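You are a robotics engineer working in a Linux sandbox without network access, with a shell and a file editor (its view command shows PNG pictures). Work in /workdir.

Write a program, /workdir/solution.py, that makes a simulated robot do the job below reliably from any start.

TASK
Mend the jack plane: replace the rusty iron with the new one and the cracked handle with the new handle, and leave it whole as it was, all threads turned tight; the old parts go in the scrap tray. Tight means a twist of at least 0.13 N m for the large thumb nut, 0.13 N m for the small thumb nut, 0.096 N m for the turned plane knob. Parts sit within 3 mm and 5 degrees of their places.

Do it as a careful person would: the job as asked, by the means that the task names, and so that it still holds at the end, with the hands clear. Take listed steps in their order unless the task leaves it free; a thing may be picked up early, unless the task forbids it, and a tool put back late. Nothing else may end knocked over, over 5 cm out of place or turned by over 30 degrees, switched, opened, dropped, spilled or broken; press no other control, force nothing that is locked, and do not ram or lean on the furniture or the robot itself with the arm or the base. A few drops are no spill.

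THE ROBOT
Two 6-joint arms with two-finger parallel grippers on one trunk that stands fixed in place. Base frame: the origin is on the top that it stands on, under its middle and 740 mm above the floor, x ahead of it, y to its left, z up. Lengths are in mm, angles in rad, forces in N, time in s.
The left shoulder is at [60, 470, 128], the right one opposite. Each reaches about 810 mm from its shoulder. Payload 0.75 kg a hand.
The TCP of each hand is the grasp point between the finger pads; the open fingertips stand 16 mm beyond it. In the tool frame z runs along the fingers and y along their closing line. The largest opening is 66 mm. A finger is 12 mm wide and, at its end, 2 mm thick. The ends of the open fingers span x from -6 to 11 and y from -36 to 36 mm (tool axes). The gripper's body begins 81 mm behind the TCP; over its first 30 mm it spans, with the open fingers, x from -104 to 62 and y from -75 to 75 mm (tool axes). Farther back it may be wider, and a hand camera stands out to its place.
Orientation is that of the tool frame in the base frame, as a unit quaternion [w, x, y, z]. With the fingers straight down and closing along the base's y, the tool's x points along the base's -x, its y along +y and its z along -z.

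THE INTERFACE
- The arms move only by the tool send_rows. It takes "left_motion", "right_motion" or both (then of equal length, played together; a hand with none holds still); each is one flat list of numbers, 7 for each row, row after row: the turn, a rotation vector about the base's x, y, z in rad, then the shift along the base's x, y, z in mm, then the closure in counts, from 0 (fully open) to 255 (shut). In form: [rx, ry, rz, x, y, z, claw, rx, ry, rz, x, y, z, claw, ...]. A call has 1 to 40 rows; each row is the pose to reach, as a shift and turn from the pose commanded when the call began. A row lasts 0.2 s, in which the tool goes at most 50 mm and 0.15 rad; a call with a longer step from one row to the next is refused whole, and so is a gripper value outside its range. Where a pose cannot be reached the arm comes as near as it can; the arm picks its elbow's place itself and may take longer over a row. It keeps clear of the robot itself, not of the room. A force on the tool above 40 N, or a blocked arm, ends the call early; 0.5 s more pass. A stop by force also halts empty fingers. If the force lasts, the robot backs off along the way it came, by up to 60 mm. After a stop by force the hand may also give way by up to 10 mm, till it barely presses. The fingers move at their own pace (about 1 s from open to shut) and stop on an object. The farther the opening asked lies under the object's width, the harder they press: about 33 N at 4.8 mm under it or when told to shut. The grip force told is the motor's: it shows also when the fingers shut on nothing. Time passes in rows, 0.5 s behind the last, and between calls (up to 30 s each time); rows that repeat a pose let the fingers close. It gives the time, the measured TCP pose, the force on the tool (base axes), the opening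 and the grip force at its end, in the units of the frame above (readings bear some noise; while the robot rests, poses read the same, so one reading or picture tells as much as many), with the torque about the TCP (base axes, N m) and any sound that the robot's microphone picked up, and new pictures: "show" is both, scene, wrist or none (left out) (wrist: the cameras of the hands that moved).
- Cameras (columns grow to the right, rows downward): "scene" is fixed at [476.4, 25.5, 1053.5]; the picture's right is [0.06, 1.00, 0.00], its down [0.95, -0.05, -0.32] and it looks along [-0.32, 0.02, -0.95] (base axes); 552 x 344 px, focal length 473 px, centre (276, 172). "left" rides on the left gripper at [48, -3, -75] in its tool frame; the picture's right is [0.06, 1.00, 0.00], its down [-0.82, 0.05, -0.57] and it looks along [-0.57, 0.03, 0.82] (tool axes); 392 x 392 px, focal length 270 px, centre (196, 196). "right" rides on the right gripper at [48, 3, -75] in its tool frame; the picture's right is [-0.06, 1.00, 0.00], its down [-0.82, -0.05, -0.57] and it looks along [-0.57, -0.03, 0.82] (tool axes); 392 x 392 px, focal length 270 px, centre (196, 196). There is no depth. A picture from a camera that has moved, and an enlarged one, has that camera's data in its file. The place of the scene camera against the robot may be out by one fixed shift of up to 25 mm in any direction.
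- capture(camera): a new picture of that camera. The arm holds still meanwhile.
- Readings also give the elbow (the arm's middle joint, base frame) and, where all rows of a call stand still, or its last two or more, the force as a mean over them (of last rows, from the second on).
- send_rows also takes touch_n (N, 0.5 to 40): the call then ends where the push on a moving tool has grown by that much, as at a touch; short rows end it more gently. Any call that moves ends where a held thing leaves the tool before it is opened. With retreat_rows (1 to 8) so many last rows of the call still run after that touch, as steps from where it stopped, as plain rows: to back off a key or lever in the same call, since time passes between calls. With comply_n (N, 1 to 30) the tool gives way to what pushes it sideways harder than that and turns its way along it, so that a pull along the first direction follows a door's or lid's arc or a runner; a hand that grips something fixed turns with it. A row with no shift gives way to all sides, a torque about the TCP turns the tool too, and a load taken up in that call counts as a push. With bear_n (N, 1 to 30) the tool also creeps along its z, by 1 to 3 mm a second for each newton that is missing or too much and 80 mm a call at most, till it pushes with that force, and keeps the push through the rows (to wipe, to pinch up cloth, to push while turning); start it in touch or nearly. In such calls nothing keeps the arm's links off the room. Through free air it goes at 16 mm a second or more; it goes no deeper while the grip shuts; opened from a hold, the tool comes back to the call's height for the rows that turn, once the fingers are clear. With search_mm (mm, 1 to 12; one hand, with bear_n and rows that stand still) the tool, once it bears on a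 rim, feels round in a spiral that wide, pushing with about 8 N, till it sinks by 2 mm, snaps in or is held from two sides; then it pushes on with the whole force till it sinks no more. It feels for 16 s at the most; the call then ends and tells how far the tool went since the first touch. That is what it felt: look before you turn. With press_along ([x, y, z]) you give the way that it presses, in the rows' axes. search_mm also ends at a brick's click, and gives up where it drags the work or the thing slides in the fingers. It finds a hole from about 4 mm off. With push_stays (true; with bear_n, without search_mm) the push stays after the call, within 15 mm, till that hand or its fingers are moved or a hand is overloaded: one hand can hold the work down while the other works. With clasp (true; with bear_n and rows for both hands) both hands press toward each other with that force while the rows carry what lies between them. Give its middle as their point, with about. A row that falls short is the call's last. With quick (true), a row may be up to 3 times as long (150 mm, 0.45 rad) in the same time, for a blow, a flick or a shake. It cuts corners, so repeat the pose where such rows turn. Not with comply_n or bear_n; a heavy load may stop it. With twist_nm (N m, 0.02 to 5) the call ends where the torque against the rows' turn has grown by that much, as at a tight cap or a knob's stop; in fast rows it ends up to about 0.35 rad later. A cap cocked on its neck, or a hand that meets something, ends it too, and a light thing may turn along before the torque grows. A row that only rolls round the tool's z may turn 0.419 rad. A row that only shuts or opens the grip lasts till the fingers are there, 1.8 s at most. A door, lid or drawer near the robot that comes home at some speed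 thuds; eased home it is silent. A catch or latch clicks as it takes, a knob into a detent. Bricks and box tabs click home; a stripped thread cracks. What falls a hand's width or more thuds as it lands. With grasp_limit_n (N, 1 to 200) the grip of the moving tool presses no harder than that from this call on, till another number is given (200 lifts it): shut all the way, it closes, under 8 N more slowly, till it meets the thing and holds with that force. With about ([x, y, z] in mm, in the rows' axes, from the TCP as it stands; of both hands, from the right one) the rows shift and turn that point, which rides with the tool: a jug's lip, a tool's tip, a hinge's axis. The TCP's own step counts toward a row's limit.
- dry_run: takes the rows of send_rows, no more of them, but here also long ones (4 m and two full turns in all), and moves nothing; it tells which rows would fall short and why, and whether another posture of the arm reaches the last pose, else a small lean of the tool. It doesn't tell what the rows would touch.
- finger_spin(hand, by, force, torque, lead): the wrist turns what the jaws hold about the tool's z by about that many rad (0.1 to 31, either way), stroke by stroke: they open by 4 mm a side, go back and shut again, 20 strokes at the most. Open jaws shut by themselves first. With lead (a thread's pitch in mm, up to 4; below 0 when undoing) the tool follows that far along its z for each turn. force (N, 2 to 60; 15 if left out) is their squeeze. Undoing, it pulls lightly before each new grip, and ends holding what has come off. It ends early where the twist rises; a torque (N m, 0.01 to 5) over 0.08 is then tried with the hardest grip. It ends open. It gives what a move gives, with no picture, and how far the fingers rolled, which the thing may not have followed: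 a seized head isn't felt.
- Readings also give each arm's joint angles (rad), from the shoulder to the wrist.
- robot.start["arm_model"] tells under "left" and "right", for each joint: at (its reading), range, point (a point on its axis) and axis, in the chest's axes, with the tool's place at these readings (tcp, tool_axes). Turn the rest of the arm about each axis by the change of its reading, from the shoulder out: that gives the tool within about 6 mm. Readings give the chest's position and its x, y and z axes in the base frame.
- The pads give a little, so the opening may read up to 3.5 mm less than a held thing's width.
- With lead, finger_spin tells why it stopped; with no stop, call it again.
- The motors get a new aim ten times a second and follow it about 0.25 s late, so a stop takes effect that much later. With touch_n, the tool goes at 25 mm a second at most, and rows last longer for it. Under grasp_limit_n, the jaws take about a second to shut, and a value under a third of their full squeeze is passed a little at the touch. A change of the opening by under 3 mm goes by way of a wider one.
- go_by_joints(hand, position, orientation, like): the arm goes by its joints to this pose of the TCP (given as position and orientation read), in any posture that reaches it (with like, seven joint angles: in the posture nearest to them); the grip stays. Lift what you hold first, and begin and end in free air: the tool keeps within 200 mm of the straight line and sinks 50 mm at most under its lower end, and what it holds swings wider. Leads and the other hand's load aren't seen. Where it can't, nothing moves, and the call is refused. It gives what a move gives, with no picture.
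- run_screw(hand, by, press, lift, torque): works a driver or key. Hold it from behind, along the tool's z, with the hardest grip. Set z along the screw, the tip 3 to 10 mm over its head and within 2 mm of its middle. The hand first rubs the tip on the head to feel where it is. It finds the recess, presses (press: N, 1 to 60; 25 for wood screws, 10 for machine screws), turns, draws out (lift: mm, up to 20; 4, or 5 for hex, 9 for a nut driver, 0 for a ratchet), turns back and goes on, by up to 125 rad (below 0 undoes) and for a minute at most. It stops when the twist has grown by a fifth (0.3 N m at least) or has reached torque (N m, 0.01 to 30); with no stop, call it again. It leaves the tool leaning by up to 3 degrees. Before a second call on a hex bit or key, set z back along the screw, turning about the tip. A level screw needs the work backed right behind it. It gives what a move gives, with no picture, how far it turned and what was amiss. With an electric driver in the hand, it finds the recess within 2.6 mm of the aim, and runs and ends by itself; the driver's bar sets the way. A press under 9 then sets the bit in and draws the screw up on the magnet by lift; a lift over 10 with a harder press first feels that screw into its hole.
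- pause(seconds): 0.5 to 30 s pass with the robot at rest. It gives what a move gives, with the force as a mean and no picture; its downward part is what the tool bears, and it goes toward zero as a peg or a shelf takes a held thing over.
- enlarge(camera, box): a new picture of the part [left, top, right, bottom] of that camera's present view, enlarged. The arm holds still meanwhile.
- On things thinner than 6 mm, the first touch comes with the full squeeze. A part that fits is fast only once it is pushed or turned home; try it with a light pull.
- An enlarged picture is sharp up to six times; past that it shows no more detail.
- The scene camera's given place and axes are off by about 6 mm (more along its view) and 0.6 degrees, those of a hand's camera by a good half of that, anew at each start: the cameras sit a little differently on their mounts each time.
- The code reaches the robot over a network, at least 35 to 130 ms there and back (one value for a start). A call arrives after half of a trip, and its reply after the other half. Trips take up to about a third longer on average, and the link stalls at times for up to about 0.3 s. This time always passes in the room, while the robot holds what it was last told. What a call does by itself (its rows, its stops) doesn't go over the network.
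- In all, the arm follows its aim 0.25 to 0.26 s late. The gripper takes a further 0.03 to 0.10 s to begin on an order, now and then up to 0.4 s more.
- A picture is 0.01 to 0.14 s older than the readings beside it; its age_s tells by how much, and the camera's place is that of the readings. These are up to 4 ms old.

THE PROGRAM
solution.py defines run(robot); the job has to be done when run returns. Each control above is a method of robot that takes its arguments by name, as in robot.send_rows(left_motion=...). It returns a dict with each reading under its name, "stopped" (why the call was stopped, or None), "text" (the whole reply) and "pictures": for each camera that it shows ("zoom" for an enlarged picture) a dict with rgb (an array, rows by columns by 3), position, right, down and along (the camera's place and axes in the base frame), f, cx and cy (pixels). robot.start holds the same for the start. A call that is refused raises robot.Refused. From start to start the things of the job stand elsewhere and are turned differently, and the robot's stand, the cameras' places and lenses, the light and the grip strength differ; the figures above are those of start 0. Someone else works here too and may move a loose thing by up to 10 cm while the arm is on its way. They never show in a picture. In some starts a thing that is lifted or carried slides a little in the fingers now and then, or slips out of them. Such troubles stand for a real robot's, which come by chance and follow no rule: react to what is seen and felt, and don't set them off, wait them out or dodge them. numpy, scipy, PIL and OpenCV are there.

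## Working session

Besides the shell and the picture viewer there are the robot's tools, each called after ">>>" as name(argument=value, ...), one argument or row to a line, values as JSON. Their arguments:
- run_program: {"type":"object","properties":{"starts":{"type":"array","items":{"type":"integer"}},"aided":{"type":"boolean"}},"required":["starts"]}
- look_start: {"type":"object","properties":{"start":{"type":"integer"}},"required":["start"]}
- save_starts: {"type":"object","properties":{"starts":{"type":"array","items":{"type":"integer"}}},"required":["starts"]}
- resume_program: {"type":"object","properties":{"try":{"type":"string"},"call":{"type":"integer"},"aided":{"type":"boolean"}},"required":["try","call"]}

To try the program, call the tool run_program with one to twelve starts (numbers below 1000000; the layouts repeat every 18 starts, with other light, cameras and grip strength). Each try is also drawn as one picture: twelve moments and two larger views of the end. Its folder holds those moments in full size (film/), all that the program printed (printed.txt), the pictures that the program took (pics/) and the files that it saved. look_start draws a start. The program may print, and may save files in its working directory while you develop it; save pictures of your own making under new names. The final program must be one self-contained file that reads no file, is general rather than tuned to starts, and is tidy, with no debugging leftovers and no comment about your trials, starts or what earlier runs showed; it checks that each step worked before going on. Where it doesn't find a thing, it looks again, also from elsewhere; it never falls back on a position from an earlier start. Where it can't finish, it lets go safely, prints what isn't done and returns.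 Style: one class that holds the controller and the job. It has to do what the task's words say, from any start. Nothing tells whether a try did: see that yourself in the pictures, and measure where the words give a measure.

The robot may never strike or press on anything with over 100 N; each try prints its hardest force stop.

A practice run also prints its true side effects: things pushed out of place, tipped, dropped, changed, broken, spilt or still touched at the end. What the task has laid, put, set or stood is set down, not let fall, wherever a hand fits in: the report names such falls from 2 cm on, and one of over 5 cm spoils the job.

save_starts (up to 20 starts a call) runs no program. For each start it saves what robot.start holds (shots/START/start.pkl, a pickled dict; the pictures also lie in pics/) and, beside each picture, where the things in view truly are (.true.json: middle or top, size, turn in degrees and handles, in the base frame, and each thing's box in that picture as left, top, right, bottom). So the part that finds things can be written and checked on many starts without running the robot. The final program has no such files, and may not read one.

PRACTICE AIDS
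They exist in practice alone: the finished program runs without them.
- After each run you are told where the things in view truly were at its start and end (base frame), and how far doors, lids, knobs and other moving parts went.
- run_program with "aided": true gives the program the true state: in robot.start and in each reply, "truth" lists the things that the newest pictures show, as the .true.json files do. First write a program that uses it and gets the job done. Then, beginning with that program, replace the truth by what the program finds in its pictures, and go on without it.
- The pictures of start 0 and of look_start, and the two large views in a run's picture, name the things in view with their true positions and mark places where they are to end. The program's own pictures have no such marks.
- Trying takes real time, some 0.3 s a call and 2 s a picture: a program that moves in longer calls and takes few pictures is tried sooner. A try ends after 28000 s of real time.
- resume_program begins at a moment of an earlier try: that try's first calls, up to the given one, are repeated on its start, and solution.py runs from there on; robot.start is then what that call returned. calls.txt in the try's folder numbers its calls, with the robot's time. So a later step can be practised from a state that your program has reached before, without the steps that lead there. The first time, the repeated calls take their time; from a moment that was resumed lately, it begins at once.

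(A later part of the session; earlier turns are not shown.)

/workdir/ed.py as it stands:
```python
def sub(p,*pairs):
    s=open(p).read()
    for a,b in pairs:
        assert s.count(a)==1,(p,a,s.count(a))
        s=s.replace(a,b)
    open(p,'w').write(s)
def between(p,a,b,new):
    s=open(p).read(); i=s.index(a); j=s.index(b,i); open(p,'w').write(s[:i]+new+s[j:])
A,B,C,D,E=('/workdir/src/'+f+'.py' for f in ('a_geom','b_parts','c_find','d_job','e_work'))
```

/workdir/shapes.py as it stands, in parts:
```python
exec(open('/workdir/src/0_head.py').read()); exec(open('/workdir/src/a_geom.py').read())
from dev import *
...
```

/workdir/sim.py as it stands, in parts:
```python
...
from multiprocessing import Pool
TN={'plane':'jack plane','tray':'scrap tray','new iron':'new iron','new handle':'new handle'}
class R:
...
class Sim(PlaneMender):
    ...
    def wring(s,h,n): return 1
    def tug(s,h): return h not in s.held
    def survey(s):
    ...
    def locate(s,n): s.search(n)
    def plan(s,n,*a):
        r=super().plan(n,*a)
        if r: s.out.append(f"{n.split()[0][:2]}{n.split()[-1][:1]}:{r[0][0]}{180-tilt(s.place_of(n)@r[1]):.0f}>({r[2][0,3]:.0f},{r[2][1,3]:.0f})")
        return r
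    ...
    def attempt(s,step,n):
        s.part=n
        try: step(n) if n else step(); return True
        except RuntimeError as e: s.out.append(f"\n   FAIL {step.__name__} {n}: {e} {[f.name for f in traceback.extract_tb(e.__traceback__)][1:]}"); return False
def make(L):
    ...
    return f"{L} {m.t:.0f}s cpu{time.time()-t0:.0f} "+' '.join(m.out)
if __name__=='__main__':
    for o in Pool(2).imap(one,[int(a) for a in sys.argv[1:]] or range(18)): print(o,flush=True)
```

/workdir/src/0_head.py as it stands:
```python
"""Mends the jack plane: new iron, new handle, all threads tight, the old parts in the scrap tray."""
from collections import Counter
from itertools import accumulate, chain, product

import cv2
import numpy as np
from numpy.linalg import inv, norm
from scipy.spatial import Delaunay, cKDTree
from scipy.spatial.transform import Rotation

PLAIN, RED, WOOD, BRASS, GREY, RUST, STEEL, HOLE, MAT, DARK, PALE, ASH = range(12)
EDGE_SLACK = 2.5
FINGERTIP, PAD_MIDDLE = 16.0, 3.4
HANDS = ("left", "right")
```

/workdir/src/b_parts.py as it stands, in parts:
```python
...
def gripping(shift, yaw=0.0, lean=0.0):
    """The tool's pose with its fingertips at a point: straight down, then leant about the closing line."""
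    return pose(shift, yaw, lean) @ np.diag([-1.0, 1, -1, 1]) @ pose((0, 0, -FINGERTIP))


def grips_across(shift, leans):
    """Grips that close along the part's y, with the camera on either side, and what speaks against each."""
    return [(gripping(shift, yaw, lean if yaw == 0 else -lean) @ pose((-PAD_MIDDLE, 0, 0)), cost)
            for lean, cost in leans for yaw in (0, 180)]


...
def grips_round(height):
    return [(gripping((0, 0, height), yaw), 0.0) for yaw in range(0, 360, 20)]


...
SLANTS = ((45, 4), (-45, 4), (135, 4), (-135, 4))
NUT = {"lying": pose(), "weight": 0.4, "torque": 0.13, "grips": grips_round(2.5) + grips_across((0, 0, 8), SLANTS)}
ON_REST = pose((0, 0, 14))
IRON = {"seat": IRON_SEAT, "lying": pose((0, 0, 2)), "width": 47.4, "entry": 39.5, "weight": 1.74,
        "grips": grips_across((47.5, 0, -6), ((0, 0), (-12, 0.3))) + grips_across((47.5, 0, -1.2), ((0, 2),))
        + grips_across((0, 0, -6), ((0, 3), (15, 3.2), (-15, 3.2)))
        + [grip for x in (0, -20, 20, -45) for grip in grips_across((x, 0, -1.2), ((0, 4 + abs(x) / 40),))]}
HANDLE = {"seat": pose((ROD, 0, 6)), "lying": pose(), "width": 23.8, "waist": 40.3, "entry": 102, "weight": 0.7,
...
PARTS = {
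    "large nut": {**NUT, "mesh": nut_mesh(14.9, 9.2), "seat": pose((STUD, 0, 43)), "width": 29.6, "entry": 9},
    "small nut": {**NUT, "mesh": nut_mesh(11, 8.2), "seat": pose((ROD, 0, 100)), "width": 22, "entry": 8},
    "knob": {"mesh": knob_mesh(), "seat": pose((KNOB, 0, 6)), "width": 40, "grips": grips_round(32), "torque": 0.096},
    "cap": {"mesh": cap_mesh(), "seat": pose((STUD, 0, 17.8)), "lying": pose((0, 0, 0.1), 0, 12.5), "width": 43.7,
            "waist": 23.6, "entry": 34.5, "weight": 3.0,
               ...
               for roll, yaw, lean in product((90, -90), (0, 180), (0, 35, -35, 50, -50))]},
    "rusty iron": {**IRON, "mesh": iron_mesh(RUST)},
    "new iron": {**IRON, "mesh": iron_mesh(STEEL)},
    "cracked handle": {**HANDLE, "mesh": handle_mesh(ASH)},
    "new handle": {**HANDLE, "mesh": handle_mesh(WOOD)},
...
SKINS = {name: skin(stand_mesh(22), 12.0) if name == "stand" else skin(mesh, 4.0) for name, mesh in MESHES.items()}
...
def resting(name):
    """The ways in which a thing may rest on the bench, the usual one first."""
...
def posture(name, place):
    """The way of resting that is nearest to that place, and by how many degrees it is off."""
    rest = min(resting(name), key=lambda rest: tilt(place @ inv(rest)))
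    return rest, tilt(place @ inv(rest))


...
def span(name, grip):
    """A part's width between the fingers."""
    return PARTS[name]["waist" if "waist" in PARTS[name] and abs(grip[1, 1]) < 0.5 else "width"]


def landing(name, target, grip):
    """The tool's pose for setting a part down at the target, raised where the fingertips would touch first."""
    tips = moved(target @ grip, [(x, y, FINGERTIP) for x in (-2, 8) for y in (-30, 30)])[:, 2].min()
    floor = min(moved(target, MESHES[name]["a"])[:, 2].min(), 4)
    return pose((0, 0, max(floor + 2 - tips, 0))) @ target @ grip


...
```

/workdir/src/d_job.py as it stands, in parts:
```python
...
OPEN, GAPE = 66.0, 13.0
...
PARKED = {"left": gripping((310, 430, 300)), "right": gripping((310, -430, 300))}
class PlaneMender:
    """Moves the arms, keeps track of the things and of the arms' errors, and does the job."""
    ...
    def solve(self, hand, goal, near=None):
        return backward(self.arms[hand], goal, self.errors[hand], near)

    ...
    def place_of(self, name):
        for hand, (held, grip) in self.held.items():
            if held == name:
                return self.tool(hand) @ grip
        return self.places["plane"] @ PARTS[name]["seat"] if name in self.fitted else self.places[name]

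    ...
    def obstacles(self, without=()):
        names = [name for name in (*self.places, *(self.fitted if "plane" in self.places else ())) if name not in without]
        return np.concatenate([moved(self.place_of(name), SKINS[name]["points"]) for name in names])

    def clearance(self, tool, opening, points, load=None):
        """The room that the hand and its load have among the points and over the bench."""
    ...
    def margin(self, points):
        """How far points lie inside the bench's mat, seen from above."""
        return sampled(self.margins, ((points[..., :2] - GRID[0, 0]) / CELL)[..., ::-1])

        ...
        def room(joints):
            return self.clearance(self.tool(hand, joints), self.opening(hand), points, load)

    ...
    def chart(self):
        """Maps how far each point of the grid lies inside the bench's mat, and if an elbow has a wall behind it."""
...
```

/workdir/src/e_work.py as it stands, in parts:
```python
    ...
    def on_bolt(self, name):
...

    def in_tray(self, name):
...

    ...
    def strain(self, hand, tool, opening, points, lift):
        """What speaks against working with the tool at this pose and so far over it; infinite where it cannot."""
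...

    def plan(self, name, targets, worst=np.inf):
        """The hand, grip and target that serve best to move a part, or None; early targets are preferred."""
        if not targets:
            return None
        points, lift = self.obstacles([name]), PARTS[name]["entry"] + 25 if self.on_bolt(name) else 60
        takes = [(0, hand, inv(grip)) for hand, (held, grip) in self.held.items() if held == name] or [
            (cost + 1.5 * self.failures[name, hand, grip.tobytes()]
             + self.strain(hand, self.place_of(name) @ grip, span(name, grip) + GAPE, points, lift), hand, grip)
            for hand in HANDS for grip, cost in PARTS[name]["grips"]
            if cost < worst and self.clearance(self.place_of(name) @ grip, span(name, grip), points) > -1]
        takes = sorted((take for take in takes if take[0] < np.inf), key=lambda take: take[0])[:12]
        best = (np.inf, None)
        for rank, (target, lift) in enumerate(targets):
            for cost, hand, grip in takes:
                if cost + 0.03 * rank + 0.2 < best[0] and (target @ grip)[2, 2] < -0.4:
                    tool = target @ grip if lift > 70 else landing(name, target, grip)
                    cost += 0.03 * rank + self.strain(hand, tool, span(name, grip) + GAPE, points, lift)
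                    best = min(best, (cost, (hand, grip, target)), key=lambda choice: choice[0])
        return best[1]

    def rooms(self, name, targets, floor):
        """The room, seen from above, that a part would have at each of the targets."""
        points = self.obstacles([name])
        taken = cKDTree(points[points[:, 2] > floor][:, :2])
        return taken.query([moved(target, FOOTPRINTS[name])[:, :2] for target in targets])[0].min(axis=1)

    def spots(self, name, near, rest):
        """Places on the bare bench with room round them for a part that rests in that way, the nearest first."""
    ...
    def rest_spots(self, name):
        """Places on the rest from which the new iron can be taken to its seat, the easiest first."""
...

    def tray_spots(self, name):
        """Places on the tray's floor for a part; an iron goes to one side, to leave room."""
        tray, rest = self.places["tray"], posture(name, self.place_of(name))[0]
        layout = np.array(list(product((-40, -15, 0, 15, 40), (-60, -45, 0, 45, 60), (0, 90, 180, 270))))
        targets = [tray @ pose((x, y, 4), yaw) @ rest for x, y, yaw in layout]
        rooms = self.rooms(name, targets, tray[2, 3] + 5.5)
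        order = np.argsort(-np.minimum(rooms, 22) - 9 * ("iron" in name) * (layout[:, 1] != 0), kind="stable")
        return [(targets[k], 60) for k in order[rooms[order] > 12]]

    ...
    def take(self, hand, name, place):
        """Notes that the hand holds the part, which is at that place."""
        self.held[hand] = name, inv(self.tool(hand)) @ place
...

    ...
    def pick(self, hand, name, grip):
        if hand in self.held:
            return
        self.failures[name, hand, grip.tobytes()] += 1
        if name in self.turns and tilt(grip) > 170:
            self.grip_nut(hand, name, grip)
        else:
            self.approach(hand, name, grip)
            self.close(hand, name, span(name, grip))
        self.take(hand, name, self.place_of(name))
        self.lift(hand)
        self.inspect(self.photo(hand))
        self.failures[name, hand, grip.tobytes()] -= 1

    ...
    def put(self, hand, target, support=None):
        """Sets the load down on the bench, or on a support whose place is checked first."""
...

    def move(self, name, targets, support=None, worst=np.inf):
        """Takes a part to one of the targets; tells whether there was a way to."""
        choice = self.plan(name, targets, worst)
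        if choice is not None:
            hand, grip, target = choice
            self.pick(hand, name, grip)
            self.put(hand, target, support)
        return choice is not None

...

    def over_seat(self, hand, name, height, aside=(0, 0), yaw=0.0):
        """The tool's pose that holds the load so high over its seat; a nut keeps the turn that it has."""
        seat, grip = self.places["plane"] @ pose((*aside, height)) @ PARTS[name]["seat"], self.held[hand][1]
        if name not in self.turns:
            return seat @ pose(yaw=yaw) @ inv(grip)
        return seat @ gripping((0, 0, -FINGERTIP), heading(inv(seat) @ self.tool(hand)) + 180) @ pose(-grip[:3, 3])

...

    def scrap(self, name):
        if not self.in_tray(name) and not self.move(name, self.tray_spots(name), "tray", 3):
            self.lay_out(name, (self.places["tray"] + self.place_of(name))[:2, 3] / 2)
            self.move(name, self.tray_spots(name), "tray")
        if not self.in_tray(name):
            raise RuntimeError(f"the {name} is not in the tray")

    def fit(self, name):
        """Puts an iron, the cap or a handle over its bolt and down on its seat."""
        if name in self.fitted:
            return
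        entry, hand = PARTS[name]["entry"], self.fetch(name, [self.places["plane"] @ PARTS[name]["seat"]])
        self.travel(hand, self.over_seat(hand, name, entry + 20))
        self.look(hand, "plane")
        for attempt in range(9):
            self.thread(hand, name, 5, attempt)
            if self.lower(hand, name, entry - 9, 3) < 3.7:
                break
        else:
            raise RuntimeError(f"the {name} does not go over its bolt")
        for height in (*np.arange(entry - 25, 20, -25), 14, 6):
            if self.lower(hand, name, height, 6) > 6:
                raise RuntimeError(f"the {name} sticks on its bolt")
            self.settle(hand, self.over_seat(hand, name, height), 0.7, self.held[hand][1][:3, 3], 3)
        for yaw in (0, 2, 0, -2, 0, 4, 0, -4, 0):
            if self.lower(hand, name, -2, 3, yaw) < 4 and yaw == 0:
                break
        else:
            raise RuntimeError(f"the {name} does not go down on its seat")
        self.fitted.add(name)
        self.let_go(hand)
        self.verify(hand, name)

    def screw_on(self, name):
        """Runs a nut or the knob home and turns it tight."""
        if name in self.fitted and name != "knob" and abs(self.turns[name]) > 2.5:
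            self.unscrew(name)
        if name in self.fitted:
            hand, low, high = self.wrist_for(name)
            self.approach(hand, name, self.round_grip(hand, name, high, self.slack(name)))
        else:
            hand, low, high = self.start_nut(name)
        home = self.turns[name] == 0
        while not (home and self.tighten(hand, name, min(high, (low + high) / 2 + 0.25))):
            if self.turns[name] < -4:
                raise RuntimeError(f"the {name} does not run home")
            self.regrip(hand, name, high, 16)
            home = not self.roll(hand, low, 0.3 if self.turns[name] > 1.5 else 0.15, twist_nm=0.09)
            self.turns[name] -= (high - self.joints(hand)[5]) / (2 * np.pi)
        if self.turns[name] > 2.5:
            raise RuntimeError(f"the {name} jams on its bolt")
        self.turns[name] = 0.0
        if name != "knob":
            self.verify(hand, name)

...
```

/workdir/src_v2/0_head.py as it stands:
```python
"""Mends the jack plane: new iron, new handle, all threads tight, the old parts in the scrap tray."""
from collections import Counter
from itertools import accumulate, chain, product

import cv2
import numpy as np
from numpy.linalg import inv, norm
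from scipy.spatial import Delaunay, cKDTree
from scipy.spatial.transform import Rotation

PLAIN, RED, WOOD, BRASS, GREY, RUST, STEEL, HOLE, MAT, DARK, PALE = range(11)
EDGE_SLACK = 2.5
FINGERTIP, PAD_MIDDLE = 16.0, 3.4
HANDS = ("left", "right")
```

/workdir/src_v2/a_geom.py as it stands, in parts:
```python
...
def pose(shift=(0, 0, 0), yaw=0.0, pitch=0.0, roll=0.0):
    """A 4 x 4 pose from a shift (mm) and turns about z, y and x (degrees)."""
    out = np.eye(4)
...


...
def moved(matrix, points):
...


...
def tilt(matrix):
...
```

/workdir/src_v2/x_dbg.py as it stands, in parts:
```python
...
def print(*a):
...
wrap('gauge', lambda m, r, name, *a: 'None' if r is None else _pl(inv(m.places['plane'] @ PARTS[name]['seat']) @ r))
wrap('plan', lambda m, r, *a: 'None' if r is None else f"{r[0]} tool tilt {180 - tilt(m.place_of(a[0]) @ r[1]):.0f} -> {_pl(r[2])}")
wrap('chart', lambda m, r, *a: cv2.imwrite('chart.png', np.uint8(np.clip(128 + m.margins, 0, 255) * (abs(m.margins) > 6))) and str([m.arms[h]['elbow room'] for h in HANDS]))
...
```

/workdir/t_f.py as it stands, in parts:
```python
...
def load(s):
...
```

```bash
cd /workdir && sed -i 's/^    def tug(s,h)/    def bevel(s,p): return 1\n    def tug(s,h)/' sim.py; time python3 sim.py | cut -c1-230; time python3 t_f.py 2>&1 | tail -14
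```

```text
0 1005s cpu22 l@r5.8 lan:r0>(260,-20) cac:r0>(100,-120) rui:r12>(270,-280) nei:l0>(171,-35) cac:r12>(170,-35) lan:r0>(170,-35) l@r5.8 s@l5.8 smn:l0>(200,105) crh:r20>(210,-295) neh:l0>(126,70) smn:l0>(126,70) s@l5.8 k@r5.8 l@r5.8
1 1082s cpu31 neh:l28>(140,305) l@l3.8 lan:l0>(200,55) cac:l0>(220,-45) rui:r12>(220,-230) nei:l0>(104,49) cac:l12>(104,50) lan:l0>(104,50) l@l3.8 s@l5.8 smn:l0>(0,180) crh:l0>(200,5) crh:r20>(115,-245) neh:l0>(94,163) smn:l0>(94,
2 1012s cpu21 l@l5.8 lan:l0>(240,80) cac:l0>(220,180) rui:r12>(220,-230) nei:l0>(167,12) cac:l12>(167,13) lan:l0>(167,13) l@l5.8 s@l5.8 smn:l0>(200,155) crh:r20>(160,-245) neh:l0>(126,119) smn:l0>(126,119) s@l5.8 k@r5.8 l@l5.8
3 1069s cpu25 l@l5.8 lan:l0>(220,130) cac:l0>(20,180) rui:r12>(220,-230) nei:l0>(208,336) nei:l0>(148,44) cac:l12>(148,44) lan:l0>(148,44) l@l5.8 s@l5.8 smn:l0>(220,155) crh:l0>(220,5) crh:r20>(160,-245) neh:l0>(128,156) smn:l0>(1
4 1023s cpu19 l@l5.8 lan:l0>(240,55) cac:l0>(80,180) rui:r12>(220,-230) nei:l12>(149,65) cac:l12>(149,65) lan:l0>(149,65) l@l5.8 s@l5.8 smn:l0>(100,205) crh:l0>(220,-20) crh:r20>(160,-245) neh:l0>(183,174) smn:l0>(183,174) s@l5.8 
5 1029s cpu27 l@l5.8 lan:l0>(220,55) cac:l0>(240,-45) rui:r12>(220,-230) nei:l0>(137,18) cac:l12>(137,19) lan:l0>(137,19) l@l5.8 s@l5.8 smn:l0>(220,130) crh:l0>(220,-20) crh:r20>(160,-245) neh:l0>(129,132) smn:l0>(129,132) s@l5.8 
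6 1002s cpu21 l@l5.8 lan:l0>(220,55) cac:l0>(260,-45) rui:r12>(220,-230) nei:l0>(137,19) cac:l12>(137,19) lan:l0>(137,19) l@l5.8 s@l5.8 smn:l0>(200,105) crh:r20>(160,-245) neh:l0>(109,130) smn:l0>(109,130) s@l5.8 k@r5.8 l@l5.8
7 1052s cpu21 l@r4.0 lan:r0>(200,-20) cac:r0>(-20,-170) rui:l12>(-20,230) nei:r0>(112,-6) cac:r12>(112,-7) lan:r0>(112,-7) l@r4.0 s@r5.8 smn:r0>(0,-170) crh:l20>(85,215) neh:r0>(104,-120) smn:r0>(104,-120) s@r5.8 k@l5.8 l@r4.0
8 1027s cpu20 l@l5.8 lan:l0>(220,30) cac:l0>(240,105) rui:r12>(270,-280) nei:l0>(138,2) cac:l12>(138,2) lan:l0>(138,2) l@l5.8 s@l5.8 smn:l0>(200,130) crh:r20>(210,-295) neh:r20>(115,114) smn:l0>(115,114) s@l5.8 k@r5.8 l@l5.8
9 1068s cpu27 l@l5.8 lan:l0>(240,5) cac:l0>(80,180) rui:r12>(220,-230) nei:l12>(157,32) cac:l12>(157,32) lan:l0>(157,32) l@l5.8 s@l5.8 smn:l0>(100,155) crh:l0>(240,-20) crh:r20>(160,-245) neh:l0>(186,142) smn:l0>(186,142) s@l5.8 k
10 1081s cpu26 l@l5.8 lan:l0>(260,55) cac:l0>(80,130) rui:r12>(220,-230) nei:l0>(168,59) cac:l12>(168,60) lan:l0>(168,60) l@l5.8 s@l5.8 smn:l0>(80,155) crh:l0>(260,5) crh:r20>(160,-245) neh:l0>(174,174) smn:l0>(174,174) s@l5.8 k@r
11 1089s cpu32 l@l5.8 lan:l0>(240,55) cac:l0>(240,-45) rui:r12>(220,-230) nei:l0>(178,333) nei:l0>(147,63) cac:l12>(147,63) lan:l0>(147,63) l@l5.8 s@l5.8 smn:l0>(80,180) crh:l0>(220,-20) crh:r20>(160,-245) neh:l0>(170,175) smn:l0>
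12 1067s cpu26 l@r5.8 lan:r0>(200,-45) cac:r0>(200,-120) rui:r12>(220,-280) nei:l0>(108,297) nei:l0>(112,-34) cac:r12>(112,-33) lan:r0>(112,-33) l@r5.8 s@l5.8 smn:l0>(220,80) crh:r20>(160,-295) neh:l0>(128,80) smn:l0>(128,80) s@l5
13 1046s cpu20 l@l5.8 lan:l0>(240,130) cac:l0>(20,180) rui:r12>(270,-230) nei:l0>(169,67) cac:l12>(169,67) lan:l0>(169,67) l@l5.8 s@l5.8 smn:l0>(220,205) crh:l0>(260,80) crh:r20>(165,-270) neh:l0>(135,176) smn:l0>(135,176) s@l5.8 
14 1042s cpu18 l@l4.0 lan:l0>(200,5) cac:l0>(220,205) rui:r12>(220,-230) nei:l12>(112,20) cac:l12>(112,20) lan:l0>(112,20) l@l4.0 s@l5.8 smn:l0>(180,180) crh:r20>(160,-245) neh:l0>(94,132) smn:l0>(94,132) s@l5.8 k@r5.8 l@l4.0
15 1134s cpu35 neh:l10>(60,155) neh:l45>(60,155) l@l5.8 lan:l0>(220,55) cac:l0>(260,155) rui:r12>(220,-230) nei:l0>(136,76) cac:l12>(136,76) lan:l0>(136,76) l@l5.8 s@l5.8 smn:l0>(240,155) crh:l0>(220,-20) crh:r20>(160,-245) neh:l0
16 1060s cpu23 l@r5.8 lan:r0>(120,-120) cac:r0>(20,-170) rui:r12>(270,-280) nei:l0>(205,329) nei:l0>(200,-24) cac:r12>(200,-23) lan:r0>(200,-23) l@r5.8 s@l5.8 smn:l0>(180,205) crh:r20>(210,-295) neh:l0>(186,90) smn:l0>(186,90) s@l
17 1051s cpu19 l@l5.8 lan:l0>(240,-45) cac:l0>(280,55) rui:r12>(220,-280) nei:l0>(162,7) cac:l12>(162,7) lan:r0>(162,7) l@r5.8 s@l5.8 smn:l0>(100,155) crh:l20>(240,-70) crh:r20>(160,-295) neh:l0>(188,118) smn:l0>(188,118) s@l5.8 k
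KeyError: 'signs'
"""

The above exception was the direct cause of the following exception:

Traceback (most recent call last):
  File "/workdir/t_f.py", line 28, in <module>
    R=Pool(2).map(one,[int(a) for a in sys.argv[1:]] or (54,55,56,57,58,59,60,61,62,64,65,69))
KeyError: 'signs'
real	3m42.604s
user	7m9.943s
sys	0m0.410s

real	0m0.418s
user	0m0.544s
sys	0m0.075s
```

```bash
cd /workdir && cat > /tmp/e.py <<'E'
import sys; sys.path.insert(0,'/workdir')
from off import *
o=[]
for f in sorted(glob.glob('runs/027_*/state3.pkl')+glob.glob('runs/028_*/state3.pkl')+glob.glob('runs/031_*/state3.pkl')):
    a=pickle.load(open(f,'rb'))[2]; b=pickle.load(open(f.replace('state3','state2'),'rb'))[2]
    m=PlaneMender.__new__(PlaneMender); m.__dict__.update(b)
    o.append(f"{int(f.split('start')[1].split('/')[0])%18}:{m.margin(a['places']['new iron'][None,:3,3])[0]:.0f}")
print(' '.join(o))
import cv2
cv2.imwrite('/tmp/m.png',np.hstack([cv2.imread(f'runs/031_start{s}/chart.png') for s in (136,139,144,145)]))
E
python3 /tmp/e.py
```

```text
11:-23 12:-14 13:-29 14:-26 15:-30 16:-30 17:-23 3:-27 5:-27 7:-32 8:-25 9:-22 0:-28 1:36 2:-27 3:-26 4:-29 5:-28 6:-28 7:-28 8:-27 9:-23 10:-24 11:-22 10:-31 11:-20 12:-14 13:-28 14:-24 15:-28 16:-28 17:-23 0:-29 1:33 2:-30 3:-23
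```

View /tmp/m.png

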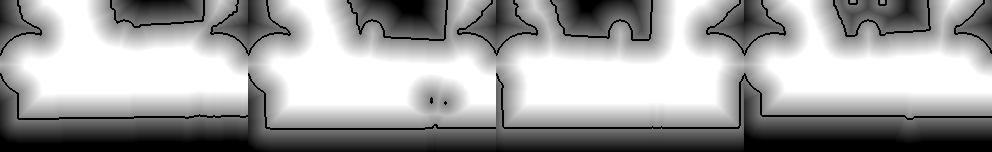

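```bash
cd /workdir && cat > mc.py <<'E'
"""mc.py N [part]: planner on parts dropped in random flat postures"""
from sim import *
FIT={'large nut':({'knob','new iron','cap','cracked handle','small nut'},'screw_on'),'cap':({'knob','new iron','cracked handle','small nut'},'fit'),
 'new iron':({'knob','cracked handle','small nut'},'fit'),'rusty iron':({'knob','cracked handle','small nut'},'scrap'),
 'cracked handle':({'knob','new iron','cap','large nut'},'scrap'),'new handle':({'knob','new iron','cap','large nut'},'fit'),'small nut':({'knob','new iron','cap','large nut','new handle'},'screw_on')}
def case(k):
    rng=np.random.default_rng(k); L=rng.choice([l for l in range(18) if l not in (1,15)]); m=make(L)
    name=sys.argv[2] if len(sys.argv)>2 else list(FIT)[k%7]
    for h in HANDS: m.q[h]=m.aims[h]=m.solve(h,PARKED[h])
    m.fitted=set(FIT[name][0])
    for n in m.fitted: m.places.pop(n,None)
    m.places.pop(name,None)
    for n in ('large nut','cap','small nut'):
        if n not in m.fitted and n!=name: m.places[n]=m.spots(n,(m.places['plane']@PARTS[n]['seat'])[:2,3],resting(n)[0])[0][0]
    R=resting(name); r=rng.integers(len(R)) if 'handle' not in name else rng.integers(1,3)
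    for _ in range(999):
        c=(m.places['plane']@PARTS[name]['seat'])[:2,3]+rng.normal(0,70,2)
        P=pose((*c,0),rng.uniform(0,360))@R[r]; pts=moved(P,SKINS[name]['points'])
        gapp=cKDTree(m.obstacles([name])[:,:2]).query(pts[:,:2])[0].min()
        if gapp>2.5 and m.margin(pts[::9]).min()>0: break
    m.places[name]=P; m.part=name; t0=time.time()
    ok=m.attempt(getattr(m,FIT[name][1]),name)
    return ok,f"{k} L{L} {name} rest{r} at {c.round()} gap {gapp:.0f} cpu{time.time()-t0:.0f} "+' '.join(m.out).replace('\n','')[:150]
if __name__=='__main__':
    n=0;N=int(sys.argv[1])
    for ok,o in Pool(2).imap(case,range(N)):
        n+=ok
        if not ok or os.environ.get('V'): print(o,flush=True)
    print(n,'of',N)
E
time timeout 560 python3 mc.py 84
```

```text
0 L14 large nut rest2 at [178. -29.] gap 11 cpu14 lan:r45>(240,-95) lan:r45>(240,-95) lan:r45>(240,-95)    FAIL screw_on large nut: there is no way to set the large nut down ['screw_on', 'start_nut', 
3 L13 rusty iron rest0 at [-10.  96.] gap 19 cpu1 rui:l0>(0,180)    FAIL scrap rusty iron: the rusty iron is not in the tray ['scrap']
5 L11 new handle rest2 at [228.  60.] gap 18 cpu13 neh:l15>(260,55) neh:l15>(260,55) neh:l15>(260,55)    FAIL fit new handle: there is no way to set the new handle down ['fit', 'fetch', 'lay_out']
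8 L12 cap rest1 at [  18. -128.] gap 22 cpu9 cac:r41>(0,-170) cac:r41>(0,-170) cac:r41>(0,-170)    FAIL fit cap: there is no way to set the cap down ['fit', 'fetch', 'lay_out']
9 L7 new iron rest0 at [-30.  92.] gap 24 cpu3    FAIL fit new iron: there is no way to set the new iron down ['fit', 'fetch', 'lay_out']
11 L3 cracked handle rest1 at [ 71. 123.] gap 21 cpu2 crh:l60>(100,-95)    FAIL scrap cracked handle: the left arm has no clear way ['scrap', 'lay_out', '<genexpr>', 'move', 'pick', 'approach', 'travel']
13 L16 small nut rest3 at [-29. 157.] gap 103 cpu6 smn:l45>(80,155) smn:l45>(80,155) smn:l45>(80,155)    FAIL screw_on small nut: there is no way to set the small nut down ['screw_on', 'start_nut', 'fe
14 L3 large nut rest3 at [ 79. -66.] gap 43 cpu2    FAIL screw_on large nut: there is no way to set the large nut down ['screw_on', 'start_nut', 'fetch', 'lay_out']
15 L16 cap rest3 at [248.  78.] gap 8 cpu10 cac:l35>(280,55) cac:l41>(280,55) cac:l41>(280,55)    FAIL fit cap: there is no way to set the cap down ['fit', 'fetch', 'lay_out']
20 L16 small nut rest1 at [270. 188.] gap 60 cpu6 smn:l45>(260,180) smn:l45>(260,180) smn:l45>(260,180)    FAIL screw_on small nut: there is no way to set the small nut down ['screw_on', 'start_nut', 
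24 L7 rusty iron rest0 at [ -34. -102.] gap 27 cpu2 rui:r0>(-20,-170)    FAIL scrap rusty iron: the rusty iron is not in the tray ['scrap']
27 L0 small nut rest2 at [180. 137.] gap 38 cpu2    FAIL screw_on small nut: there is no way to set the small nut down ['screw_on', 'start_nut', 'fetch', 'lay_out']
28 L11 large nut rest3 at [64. 92.] gap 44 cpu2    FAIL screw_on large nut: there is no way to set the large nut down ['screw_on', 'start_nut', 'fetch', 'lay_out']
31 L9 rusty iron rest0 at [281. 116.] gap 43 cpu2 rui:l0>(100,180)    FAIL scrap rusty iron: the rusty iron is not in the tray ['scrap']
32 L16 cracked handle rest1 at [140.  -6.] gap 11 cpu13 crh:r0>(140,-120) crh:r30>(140,-120) crh:r30>(140,-120)    FAIL scrap cracked handle: there is no way to set the cracked handle down ['scrap', 'lay_ou
38 L4 rusty iron rest0 at [50. 91.] gap 10 cpu1 rui:l0>(80,205)    FAIL scrap rusty iron: the rusty iron is not in the tray ['scrap']
41 L11 small nut rest3 at [ 77. 252.] gap 40 cpu9 smn:l45>(80,205) smn:l45>(80,205) smn:l45>(80,205)    FAIL screw_on small nut: there is no way to set the small nut down ['screw_on', 'start_nut', 'fe
42 L2 large nut rest3 at [94. 65.] gap 6 cpu2    FAIL screw_on large nut: there is no way to set the large nut down ['screw_on', 'start_nut', 'fetch', 'lay_out']
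43 L9 cap rest3 at [47. 58.] gap 3 cpu3    FAIL fit cap: there is no way to set the cap down ['fit', 'fetch', 'lay_out']
47 L2 new handle rest2 at [238.  45.] gap 29 cpu15 neh:l15>(260,55) neh:l15>(260,55) neh:l15>(260,55)    FAIL fit new handle: there is no way to set the new handle down ['fit', 'fetch', 'lay_out']
52 L17 rusty iron rest0 at [233. 204.] gap 3 cpu2 rui:l0>(100,155)    FAIL scrap rusty iron: the rusty iron is not in the tray ['scrap']
54 L5 new handle rest1 at [115. 220.] gap 4 cpu5 neh:l0>(60,205) neh:l0>(60,205) neh:l0>(60,205)    FAIL fit new handle: there is no way to set the new handle down ['fit', 'fetch', 'lay_out']
55 L17 small nut rest3 at [-20.  97.] gap 42 cpu1    FAIL screw_on small nut: there is no way to set the small nut down ['screw_on', 'start_nut', 'fetch', 'lay_out']
57 L2 cap rest3 at [110. -45.] gap 12 cpu3    FAIL fit cap: there is no way to set the cap down ['fit', 'fetch', 'lay_out']
59 L13 rusty iron rest0 at [281. 202.] gap 8 cpu2 rui:l0>(240,205)    FAIL scrap rusty iron: the rusty iron is not in the tray ['scrap']
62 L8 small nut rest2 at [11. 81.] gap 20 cpu8 smn:l45>(20,180) smn:l45>(20,180) smn:l45>(20,180)    FAIL screw_on small nut: there is no way to set the small nut down ['screw_on', 'start_nut', 'fe
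65 L3 new iron rest0 at [219. -20.] gap 4 cpu3    FAIL fit new iron: there is no way to set the new iron down ['fit', 'fetch', 'lay_out']
68 L8 new handle rest1 at [ 60. 209.] gap 45 cpu8 neh:l0>(60,205) neh:l0>(60,205) neh:l0>(60,205)    FAIL fit new handle: there is no way to set the new handle down ['fit', 'fetch', 'lay_out']
69 L0 small nut rest2 at [150. 256.] gap 34 cpu1    FAIL screw_on small nut: there is no way to set the small nut down ['screw_on', 'start_nut', 'fetch', 'lay_out']
70 L11 large nut rest1 at [ 76. 127.] gap 41 cpu2    FAIL screw_on large nut: there is no way to set the large nut down ['screw_on', 'start_nut', 'fetch', 'lay_out']
73 L14 rusty iron rest0 at [ 18. 146.] gap 15 cpu2 rui:l0>(-20,180)    FAIL scrap rusty iron: the rusty iron is not in the tray ['scrap']
74 L4 cracked handle rest2 at [285. 194.] gap 24 cpu21 crh:l15>(240,-20) crh:l15>(240,-20) crh:l15>(240,-20)    FAIL scrap cracked handle: there is no way to set the cracked handle down ['scrap', 'lay_out'
77 L0 large nut rest3 at [130. 151.] gap 7 cpu2    FAIL screw_on large nut: there is no way to set the large nut down ['screw_on', 'start_nut', 'fetch', 'lay_out']
79 L2 new iron rest0 at [81. 28.] gap 4 cpu4    FAIL fit new iron: there is no way to set the new iron down ['fit', 'fetch', 'lay_out']
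83 L12 small nut rest1 at [ 55. 163.] gap 44 cpu6 smn:l45>(60,155) smn:l45>(60,155) smn:l45>(60,155)    FAIL screw_on small nut: there is no way to set the small nut down ['screw_on', 'start_nut', 'fe
49 of 84
real	4m16.709s
user	8m25.378s
sys	0m0.604s
```

```bash
cd /workdir && python3 - <<'E'
from ed import *
between(E,'    def plan(self','    def rooms(','''    def takes(self, name, place, worst, lift=60):
        """The easiest ways to take a part from a place, with grips that are better than worst: cost, hand and grip."""
        points = self.obstacles([name])
        takes = [(cost + 1.5 * self.failures[name, hand, grip.tobytes()]
                  + self.strain(hand, place @ grip, span(name, grip) + GAPE, points, lift), hand, grip)
                 for grip, cost in PARTS[name]["grips"] if cost < worst and (place @ grip)[2, 2] < -0.2
                 and self.clearance(place @ grip, span(name, grip), points) > -1 for hand in HANDS]
        return sorted((take for take in takes if take[0] < np.inf), key=lambda take: take[0])[:20]

    def plan(self, name, targets, worst=np.inf, onward=None, place=None):
        """The hand, grip and target that serve best to move a part, or None; early targets are preferred.

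        onward tells whether the work can go on from a target. With place, the part is imagined to rest there."""
        if not targets:
            return None
        if place is not None:
            takes = self.takes(name, place, worst)
        else:
            takes = [(0, hand, inv(grip)) for hand, (held, grip) in self.held.items() if held == name] or self.takes(
                name, self.place_of(name), worst, PARTS[name]["entry"] + 25 if self.on_bolt(name) else 60)
        points, best = self.obstacles([name]), (np.inf, None)
        for rank, (target, lift) in enumerate(targets):
            choice = best
            for cost, hand, grip in takes:
                if cost + 0.03 * rank + 0.2 < choice[0] and (target @ grip)[2, 2] < -0.4:
                    tool = target @ grip if lift > 70 else landing(name, target, grip)
                    cost += 0.03 * rank + self.strain(hand, tool, span(name, grip) + GAPE, points, lift)
                    choice = min(choice, (cost, (hand, grip, target)), key=lambda choice: choice[0])
            if choice is not best and (onward is None or onward(target)):
                best = choice
        return best[1]

''')
between(E,'    def move(self','    def over_seat(','''    def move(self, name, targets, worst=np.inf, onward=None, support=None):
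        """Takes a part to one of the targets; tells whether there was a way to."""
        choice = self.plan(name, targets, worst, onward)
        if choice is not None:
            hand, grip, target = choice
            self.pick(hand, name, grip)
            self.put(hand, target, support)
        return choice is not None

    def turn_over(self, name, near):
        """Sets a part down so that the next move can bring it nearer to the right way up; tells if there was a way."""
        rests = resting(name)

        def onward(place, better):
            targets = [(pose((*place[:2, 3], 0), yaw) @ rest, 60) for rest in better for yaw in range(0, 360, 45)]
            return self.plan(name, targets, place=place)

        return any(self.move(name, self.spots(name, near, rests[k]), onward=partial(onward, better=rests[:k]))
                   for k in range(1, len(rests)))

    def lay_out(self, name, near, onward=None):
        """Sets a part the right way up on its rest or near a point, if possible where the work can go on from."""
        if self.move(name, self.rest_spots(name)):
            return
        for _ in range(4):
            spots = self.spots(name, near, PARTS[name]["lying"])
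            checks = (onward, None) if onward else (None,)
            if any(self.move(name, spots, worst, check) for check in checks for worst in (3, np.inf)):
                return
            if not self.turn_over(name, near):
                break
        raise RuntimeError(f"there is no way to set the {name} down")

    def fetch(self, name, seats):
        """Takes a part in a grip that serves for one of these poses on its seat; gives the hand."""
        targets = [(seat, max(PARTS[name]["entry"] + 35, 71)) for seat in seats]
        choice = self.plan(name, targets, 2)
        if choice is None:
            self.lay_out(name, (self.place_of(name) + seats[0])[:2, 3] / 2,
                         lambda place: self.plan(name, targets, 3, place=place))
            choice = self.plan(name, targets, 3)
        if choice is None:
            raise RuntimeError(f"there is no way to bring the {name} to its seat")
        self.pick(choice[0], name, choice[1])
        return choice[0]

''')
between(E,'    def scrap(self','    def fit(','''    def scrap(self, name):
        """Takes an old part to the tray, if need be by way of a spot that the other hand reaches."""
        if self.in_tray(name):
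            return
        spots = self.tray_spots(name, posture(name, self.place_of(name))[0])
        if not self.move(name, spots, 3 if self.on_bolt(name) else np.inf, support="tray"):
            spots = self.tray_spots(name, PARTS[name]["lying"])
            self.lay_out(name, (self.places["tray"] + self.place_of(name))[:2, 3] / 2,
                         lambda place: self.plan(name, spots, place=place))
            self.move(name, spots, support="tray")
        if not self.in_tray(name):
            raise RuntimeError(f"the {name} is not in the tray")

''')
sub(E,('''    def tray_spots(self, name):
        """Places on the tray's floor for a part; an iron goes to one side, to leave room."""
        tray, rest = self.places["tray"], posture(name, self.place_of(name))[0]
''','''    def tray_spots(self, name, rest):
        """Places on the tray's floor for a part that rests in that way; an iron goes to one side, to leave room."""
        tray = self.places["tray"]
'''),('''        if name in self.turns and tilt(grip) > 170:''','''        if name in self.turns and tilt(grip) > 170 and tilt(self.place_of(name)) < 30:'''))
sub('/workdir/src/0_head.py',('from itertools','from functools import partial\nfrom itertools'))
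sub(B,('''NUT = {"lying": pose(), "weight": 0.4, "torque": 0.13, "grips": grips_round(2.5) + grips_across((0, 0, 8), SLANTS)}''',
'''NUT = {"lying": pose(), "weight": 0.4, "torque": 0.13,
       "grips": grips_round(2.5) + grips_across((0, 0, 8), ((90, 4), (-90, 4), *SLANTS))
       + [(gripping((0, 0, 11), yaw, 180), 4) for yaw in range(0, 360, 45)]}'''),
('for x in (0, -20, 20, -45)','for x in (0, -20, 20, -45, -54, 54)'))
E
sed -i 's/    def plan(s,n,\*a):/    def plan(s,n,*a,**k):/; s/r=super().plan(n,\*a)/r=super().plan(n,*a,**k)/; s/        if r: s.out.append(f"{n.split/        if r and "place" not in k: s.out.append(f"{n.split/' sim.py
sed -i "s/^wrap('plan', lambda m, r, \*a: 'None' if r is None/wrap('plan', lambda m, r, *a, **k: None if 'place' in k else 'None' if r is None/" src/x_dbg.py
./build.sh; time timeout 570 python3 mc.py 84 | cut -c1-150
```

```text
1837 solution.py
9 L7 new iron rest0 at [-30.  92.] gap 24 cpu4 nei:l0>(180,-120)    FAIL fit new iron: the left arm has no clear way ['fit', 'fetch', 'lay_out', '<gen
11 L3 cracked handle rest1 at [ 71. 123.] gap 21 cpu2 crh:l60>(205,-270)    FAIL scrap cracked handle: the left arm has no clear way ['scrap', 'move',
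24 L7 rusty iron rest0 at [ -34. -102.] gap 27 cpu14 rui:r0>(-20,-170)    FAIL scrap rusty iron: the rusty iron is not in the tray ['scrap']
27 L0 small nut rest2 at [180. 137.] gap 38 cpu1    FAIL screw_on small nut: there is no way to set the small nut down ['screw_on', 'start_nut', 'fetc
38 L4 rusty iron rest0 at [50. 91.] gap 10 cpu2 rui:l0>(80,205)    FAIL scrap rusty iron: the rusty iron is not in the tray ['scrap']
42 L2 large nut rest3 at [94. 65.] gap 6 cpu1    FAIL screw_on large nut: there is no way to set the large nut down ['screw_on', 'start_nut', 'fetch',
55 L17 small nut rest3 at [-20.  97.] gap 42 cpu1    FAIL screw_on small nut: there is no way to set the small nut down ['screw_on', 'start_nut', 'fet
62 L8 small nut rest2 at [11. 81.] gap 20 cpu7 smn:l45>(0,180) smn:l45>(20,180)    FAIL screw_on small nut: the left arm has no clear way ['screw_on',
65 L3 new iron rest0 at [219. -20.] gap 4 cpu2    FAIL fit new iron: there is no way to set the new iron down ['fit', 'fetch', 'lay_out']
73 L14 rusty iron rest0 at [ 18. 146.] gap 15 cpu5 rui:l0>(-20,180)    FAIL scrap rusty iron: the rusty iron is not in the tray ['scrap']
79 L2 new iron rest0 at [81. 28.] gap 4 cpu3    FAIL fit new iron: there is no way to set the new iron down ['fit', 'fetch', 'lay_out']
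73 of 84
real	5m16.382s
user	10m21.781s
sys	0m0.500s
```

```bash
cd /workdir && python3 - <<'E'
from ed import *
sub('mc.py',("ok=m.attempt(getattr(m,FIT[name][1]),name)","""import io,contextlib; o=io.StringIO()
    with contextlib.redirect_stdout(o): ok=PlaneMender.attempt(m,getattr(m,FIT[name][1]),name)
    m.out.append(' / '.join(sorted(set(o.getvalue().split('\\n'))))[-200:].replace('Mishap: the',''))"""),
("for ok,o in Pool(2).imap(case,range(N)):","for ok,o in Pool(2).imap(case,[int(k) for k in os.environ['K'].split()] if 'K' in os.environ else range(N)):"),("[:150]\n","[:330]\n"))
E
K="9 11 24 27 38 42 55 62 65 73 79" V=1 timeout 570 python3 mc.py 84
```

```text
9 L7 new iron rest0 at [-30.  92.] gap 24 cpu39 nei:l0>(180,-120) nei:l0>(180,-120) nei:l0>(180,-120) nei:l0>(180,-120) nei:l0>(180,-120) nei:l0>(180,-120) nei:l0>(180,-120)  /  left arm has no clear way.
11 L3 cracked handle rest1 at [ 71. 123.] gap 21 cpu15 crh:l60>(205,-270) crh:l60>(205,-270) crh:l60>(40,155) crh:l60>(40,155) crh:r20>(205,-270)  /  left arm has no clear way.
24 L7 rusty iron rest0 at [ -34. -102.] gap 27 cpu103 rui:r0>(-20,-170) rui:r0>(-20,-170) rui:r0>(-20,-170) rui:r0>(-20,-170) rui:r0>(-20,-170) rui:r0>(-20,-170) rui:r0>(-20,-170)  /  rusty iron is not in the tray.
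27 L0 small nut rest2 at [180. 137.] gap 38 cpu18  / re is no way to set the small nut down.
38 L4 rusty iron rest0 at [50. 91.] gap 10 cpu8 rui:l0>(80,205) rui:l0>(60,130) rui:r0>(220,-230)  /  rusty iron is not in the tray.
42 L2 large nut rest3 at [94. 65.] gap 6 cpu19  / re is no way to set the large nut down.
55 L17 small nut rest3 at [-20.  97.] gap 42 cpu16  / re is no way to set the small nut down.
62 L8 small nut rest2 at [11. 81.] gap 20 cpu47 smn:l45>(0,180) smn:l45>(20,180) smn:l45>(20,180) smn:l45>(20,180) smn:l45>(20,180) smn:l45>(20,180) smn:l45>(20,180) smn:r45>(40,205)  /  left arm has no clear way. /  right arm has no clear way.
65 L3 new iron rest0 at [219. -20.] gap 4 cpu34  / re is no way to set the new iron down.
73 L14 rusty iron rest0 at [ 18. 146.] gap 15 cpu61 rui:l0>(-20,180) rui:l0>(-40,180) rui:l0>(-40,180) rui:l0>(-40,180) rui:l0>(-40,180) rui:l0>(-40,180) rui:l0>(-40,180)  /  rusty iron is not in the tray.
79 L2 new iron rest0 at [81. 28.] gap 4 cpu37  / re is no way to set the new iron down.
2 of 84
```

```bash
cd /workdir && cat > /tmp/f.py <<'E'
import sys; sys.path.insert(0,'/workdir'); sys.argv=sys.argv[:1]
import mc
from mc import *
T=PlaneMender.travel
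def travel(s,h,goal):
    try: T(s,h,goal)
    except RuntimeError as e:
        tb=e.__traceback__.tb_next; L=tb.tb_frame.f_locals
        print('NOWAY',h,'from',s.tool(h)[:3,3].round(),'to',goal[:3,3].round(),'load',s.held.get(h,[0])[0],'j',L['start'].round(1),L['end'].round(1),'wanted',round(L['wanted'],1),file=sys.stderr)
        print('   up',[round(L['room'](j)) for j in L['up']],'across',[round(L['room'](j)) for j in L.get('across',[])],'down',[round(L['room'](j)) for j in L['down']],file=sys.stderr)
        raise SystemExit
PlaneMender.travel=travel
for k in (9,11,62):
    try: case(k)
    except SystemExit: pass
E
python3 /tmp/f.py
```

```text
NOWAY left from [310. 430. 316.] to [-87.  90.  87.] load 0 j [ 0.2 -0.3  1.6  0.   1.9  0.2] [ 1.9  0.2  1.7 -0.   1.2 -1.2] wanted -1.3
   up [54] across [59, 66, 74, 83, 94, 95, 95, 95, 95, 95, 95, 95, 95, 95, 95, 95, 95, 95, 95, 66, 21, 4, -9, -15] down [-15, -11, -13, -10, -7, -5, -1, 1]
NOWAY left from [310. 430. 316.] to [-47. 101.  56.] load 0 j [ 0.2 -0.3  1.6  0.   1.9  0.2] [ 2.2  0.7  1.5 -0.7  1.7  2.5] wanted 20.6
   up [54] across [61, 69, 77, 84, 93, 95, 95, 95, 95, 95, 95, 95, 95, 95, 95, 95, 95, 95, 95, 78, 23, -15, -26, -15, -19, 9] down [9, 14, 20, 21, 25, 29, 32, 35, 23]
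NOWAY left from [ 27. 206.  50.] to [-37. 143.  60.] load 0 j [ 1.2 -0.2  2.7  1.3  0.7  0.9] [ 2.   0.6  1.5 -0.3  1.8 -1.7] wanted 10.7
   up [13, 22, 35, 47, 57, 81, 95, 95, 95] across [95, 95, 95, 95, 95, 95, 95, 95, 95, 95, 95, 95, 95, 95, 95, 95, 90, 87, 83, 81, 86, 90, 95, 95, 95, 95, 95, 95, 95, 95, 95, 93, 79, 67, 59, 50, 28, 8, -1, -11, -19, -26, -22, -17, -3, 10] down [10, 15, 18, 21, 25]
```

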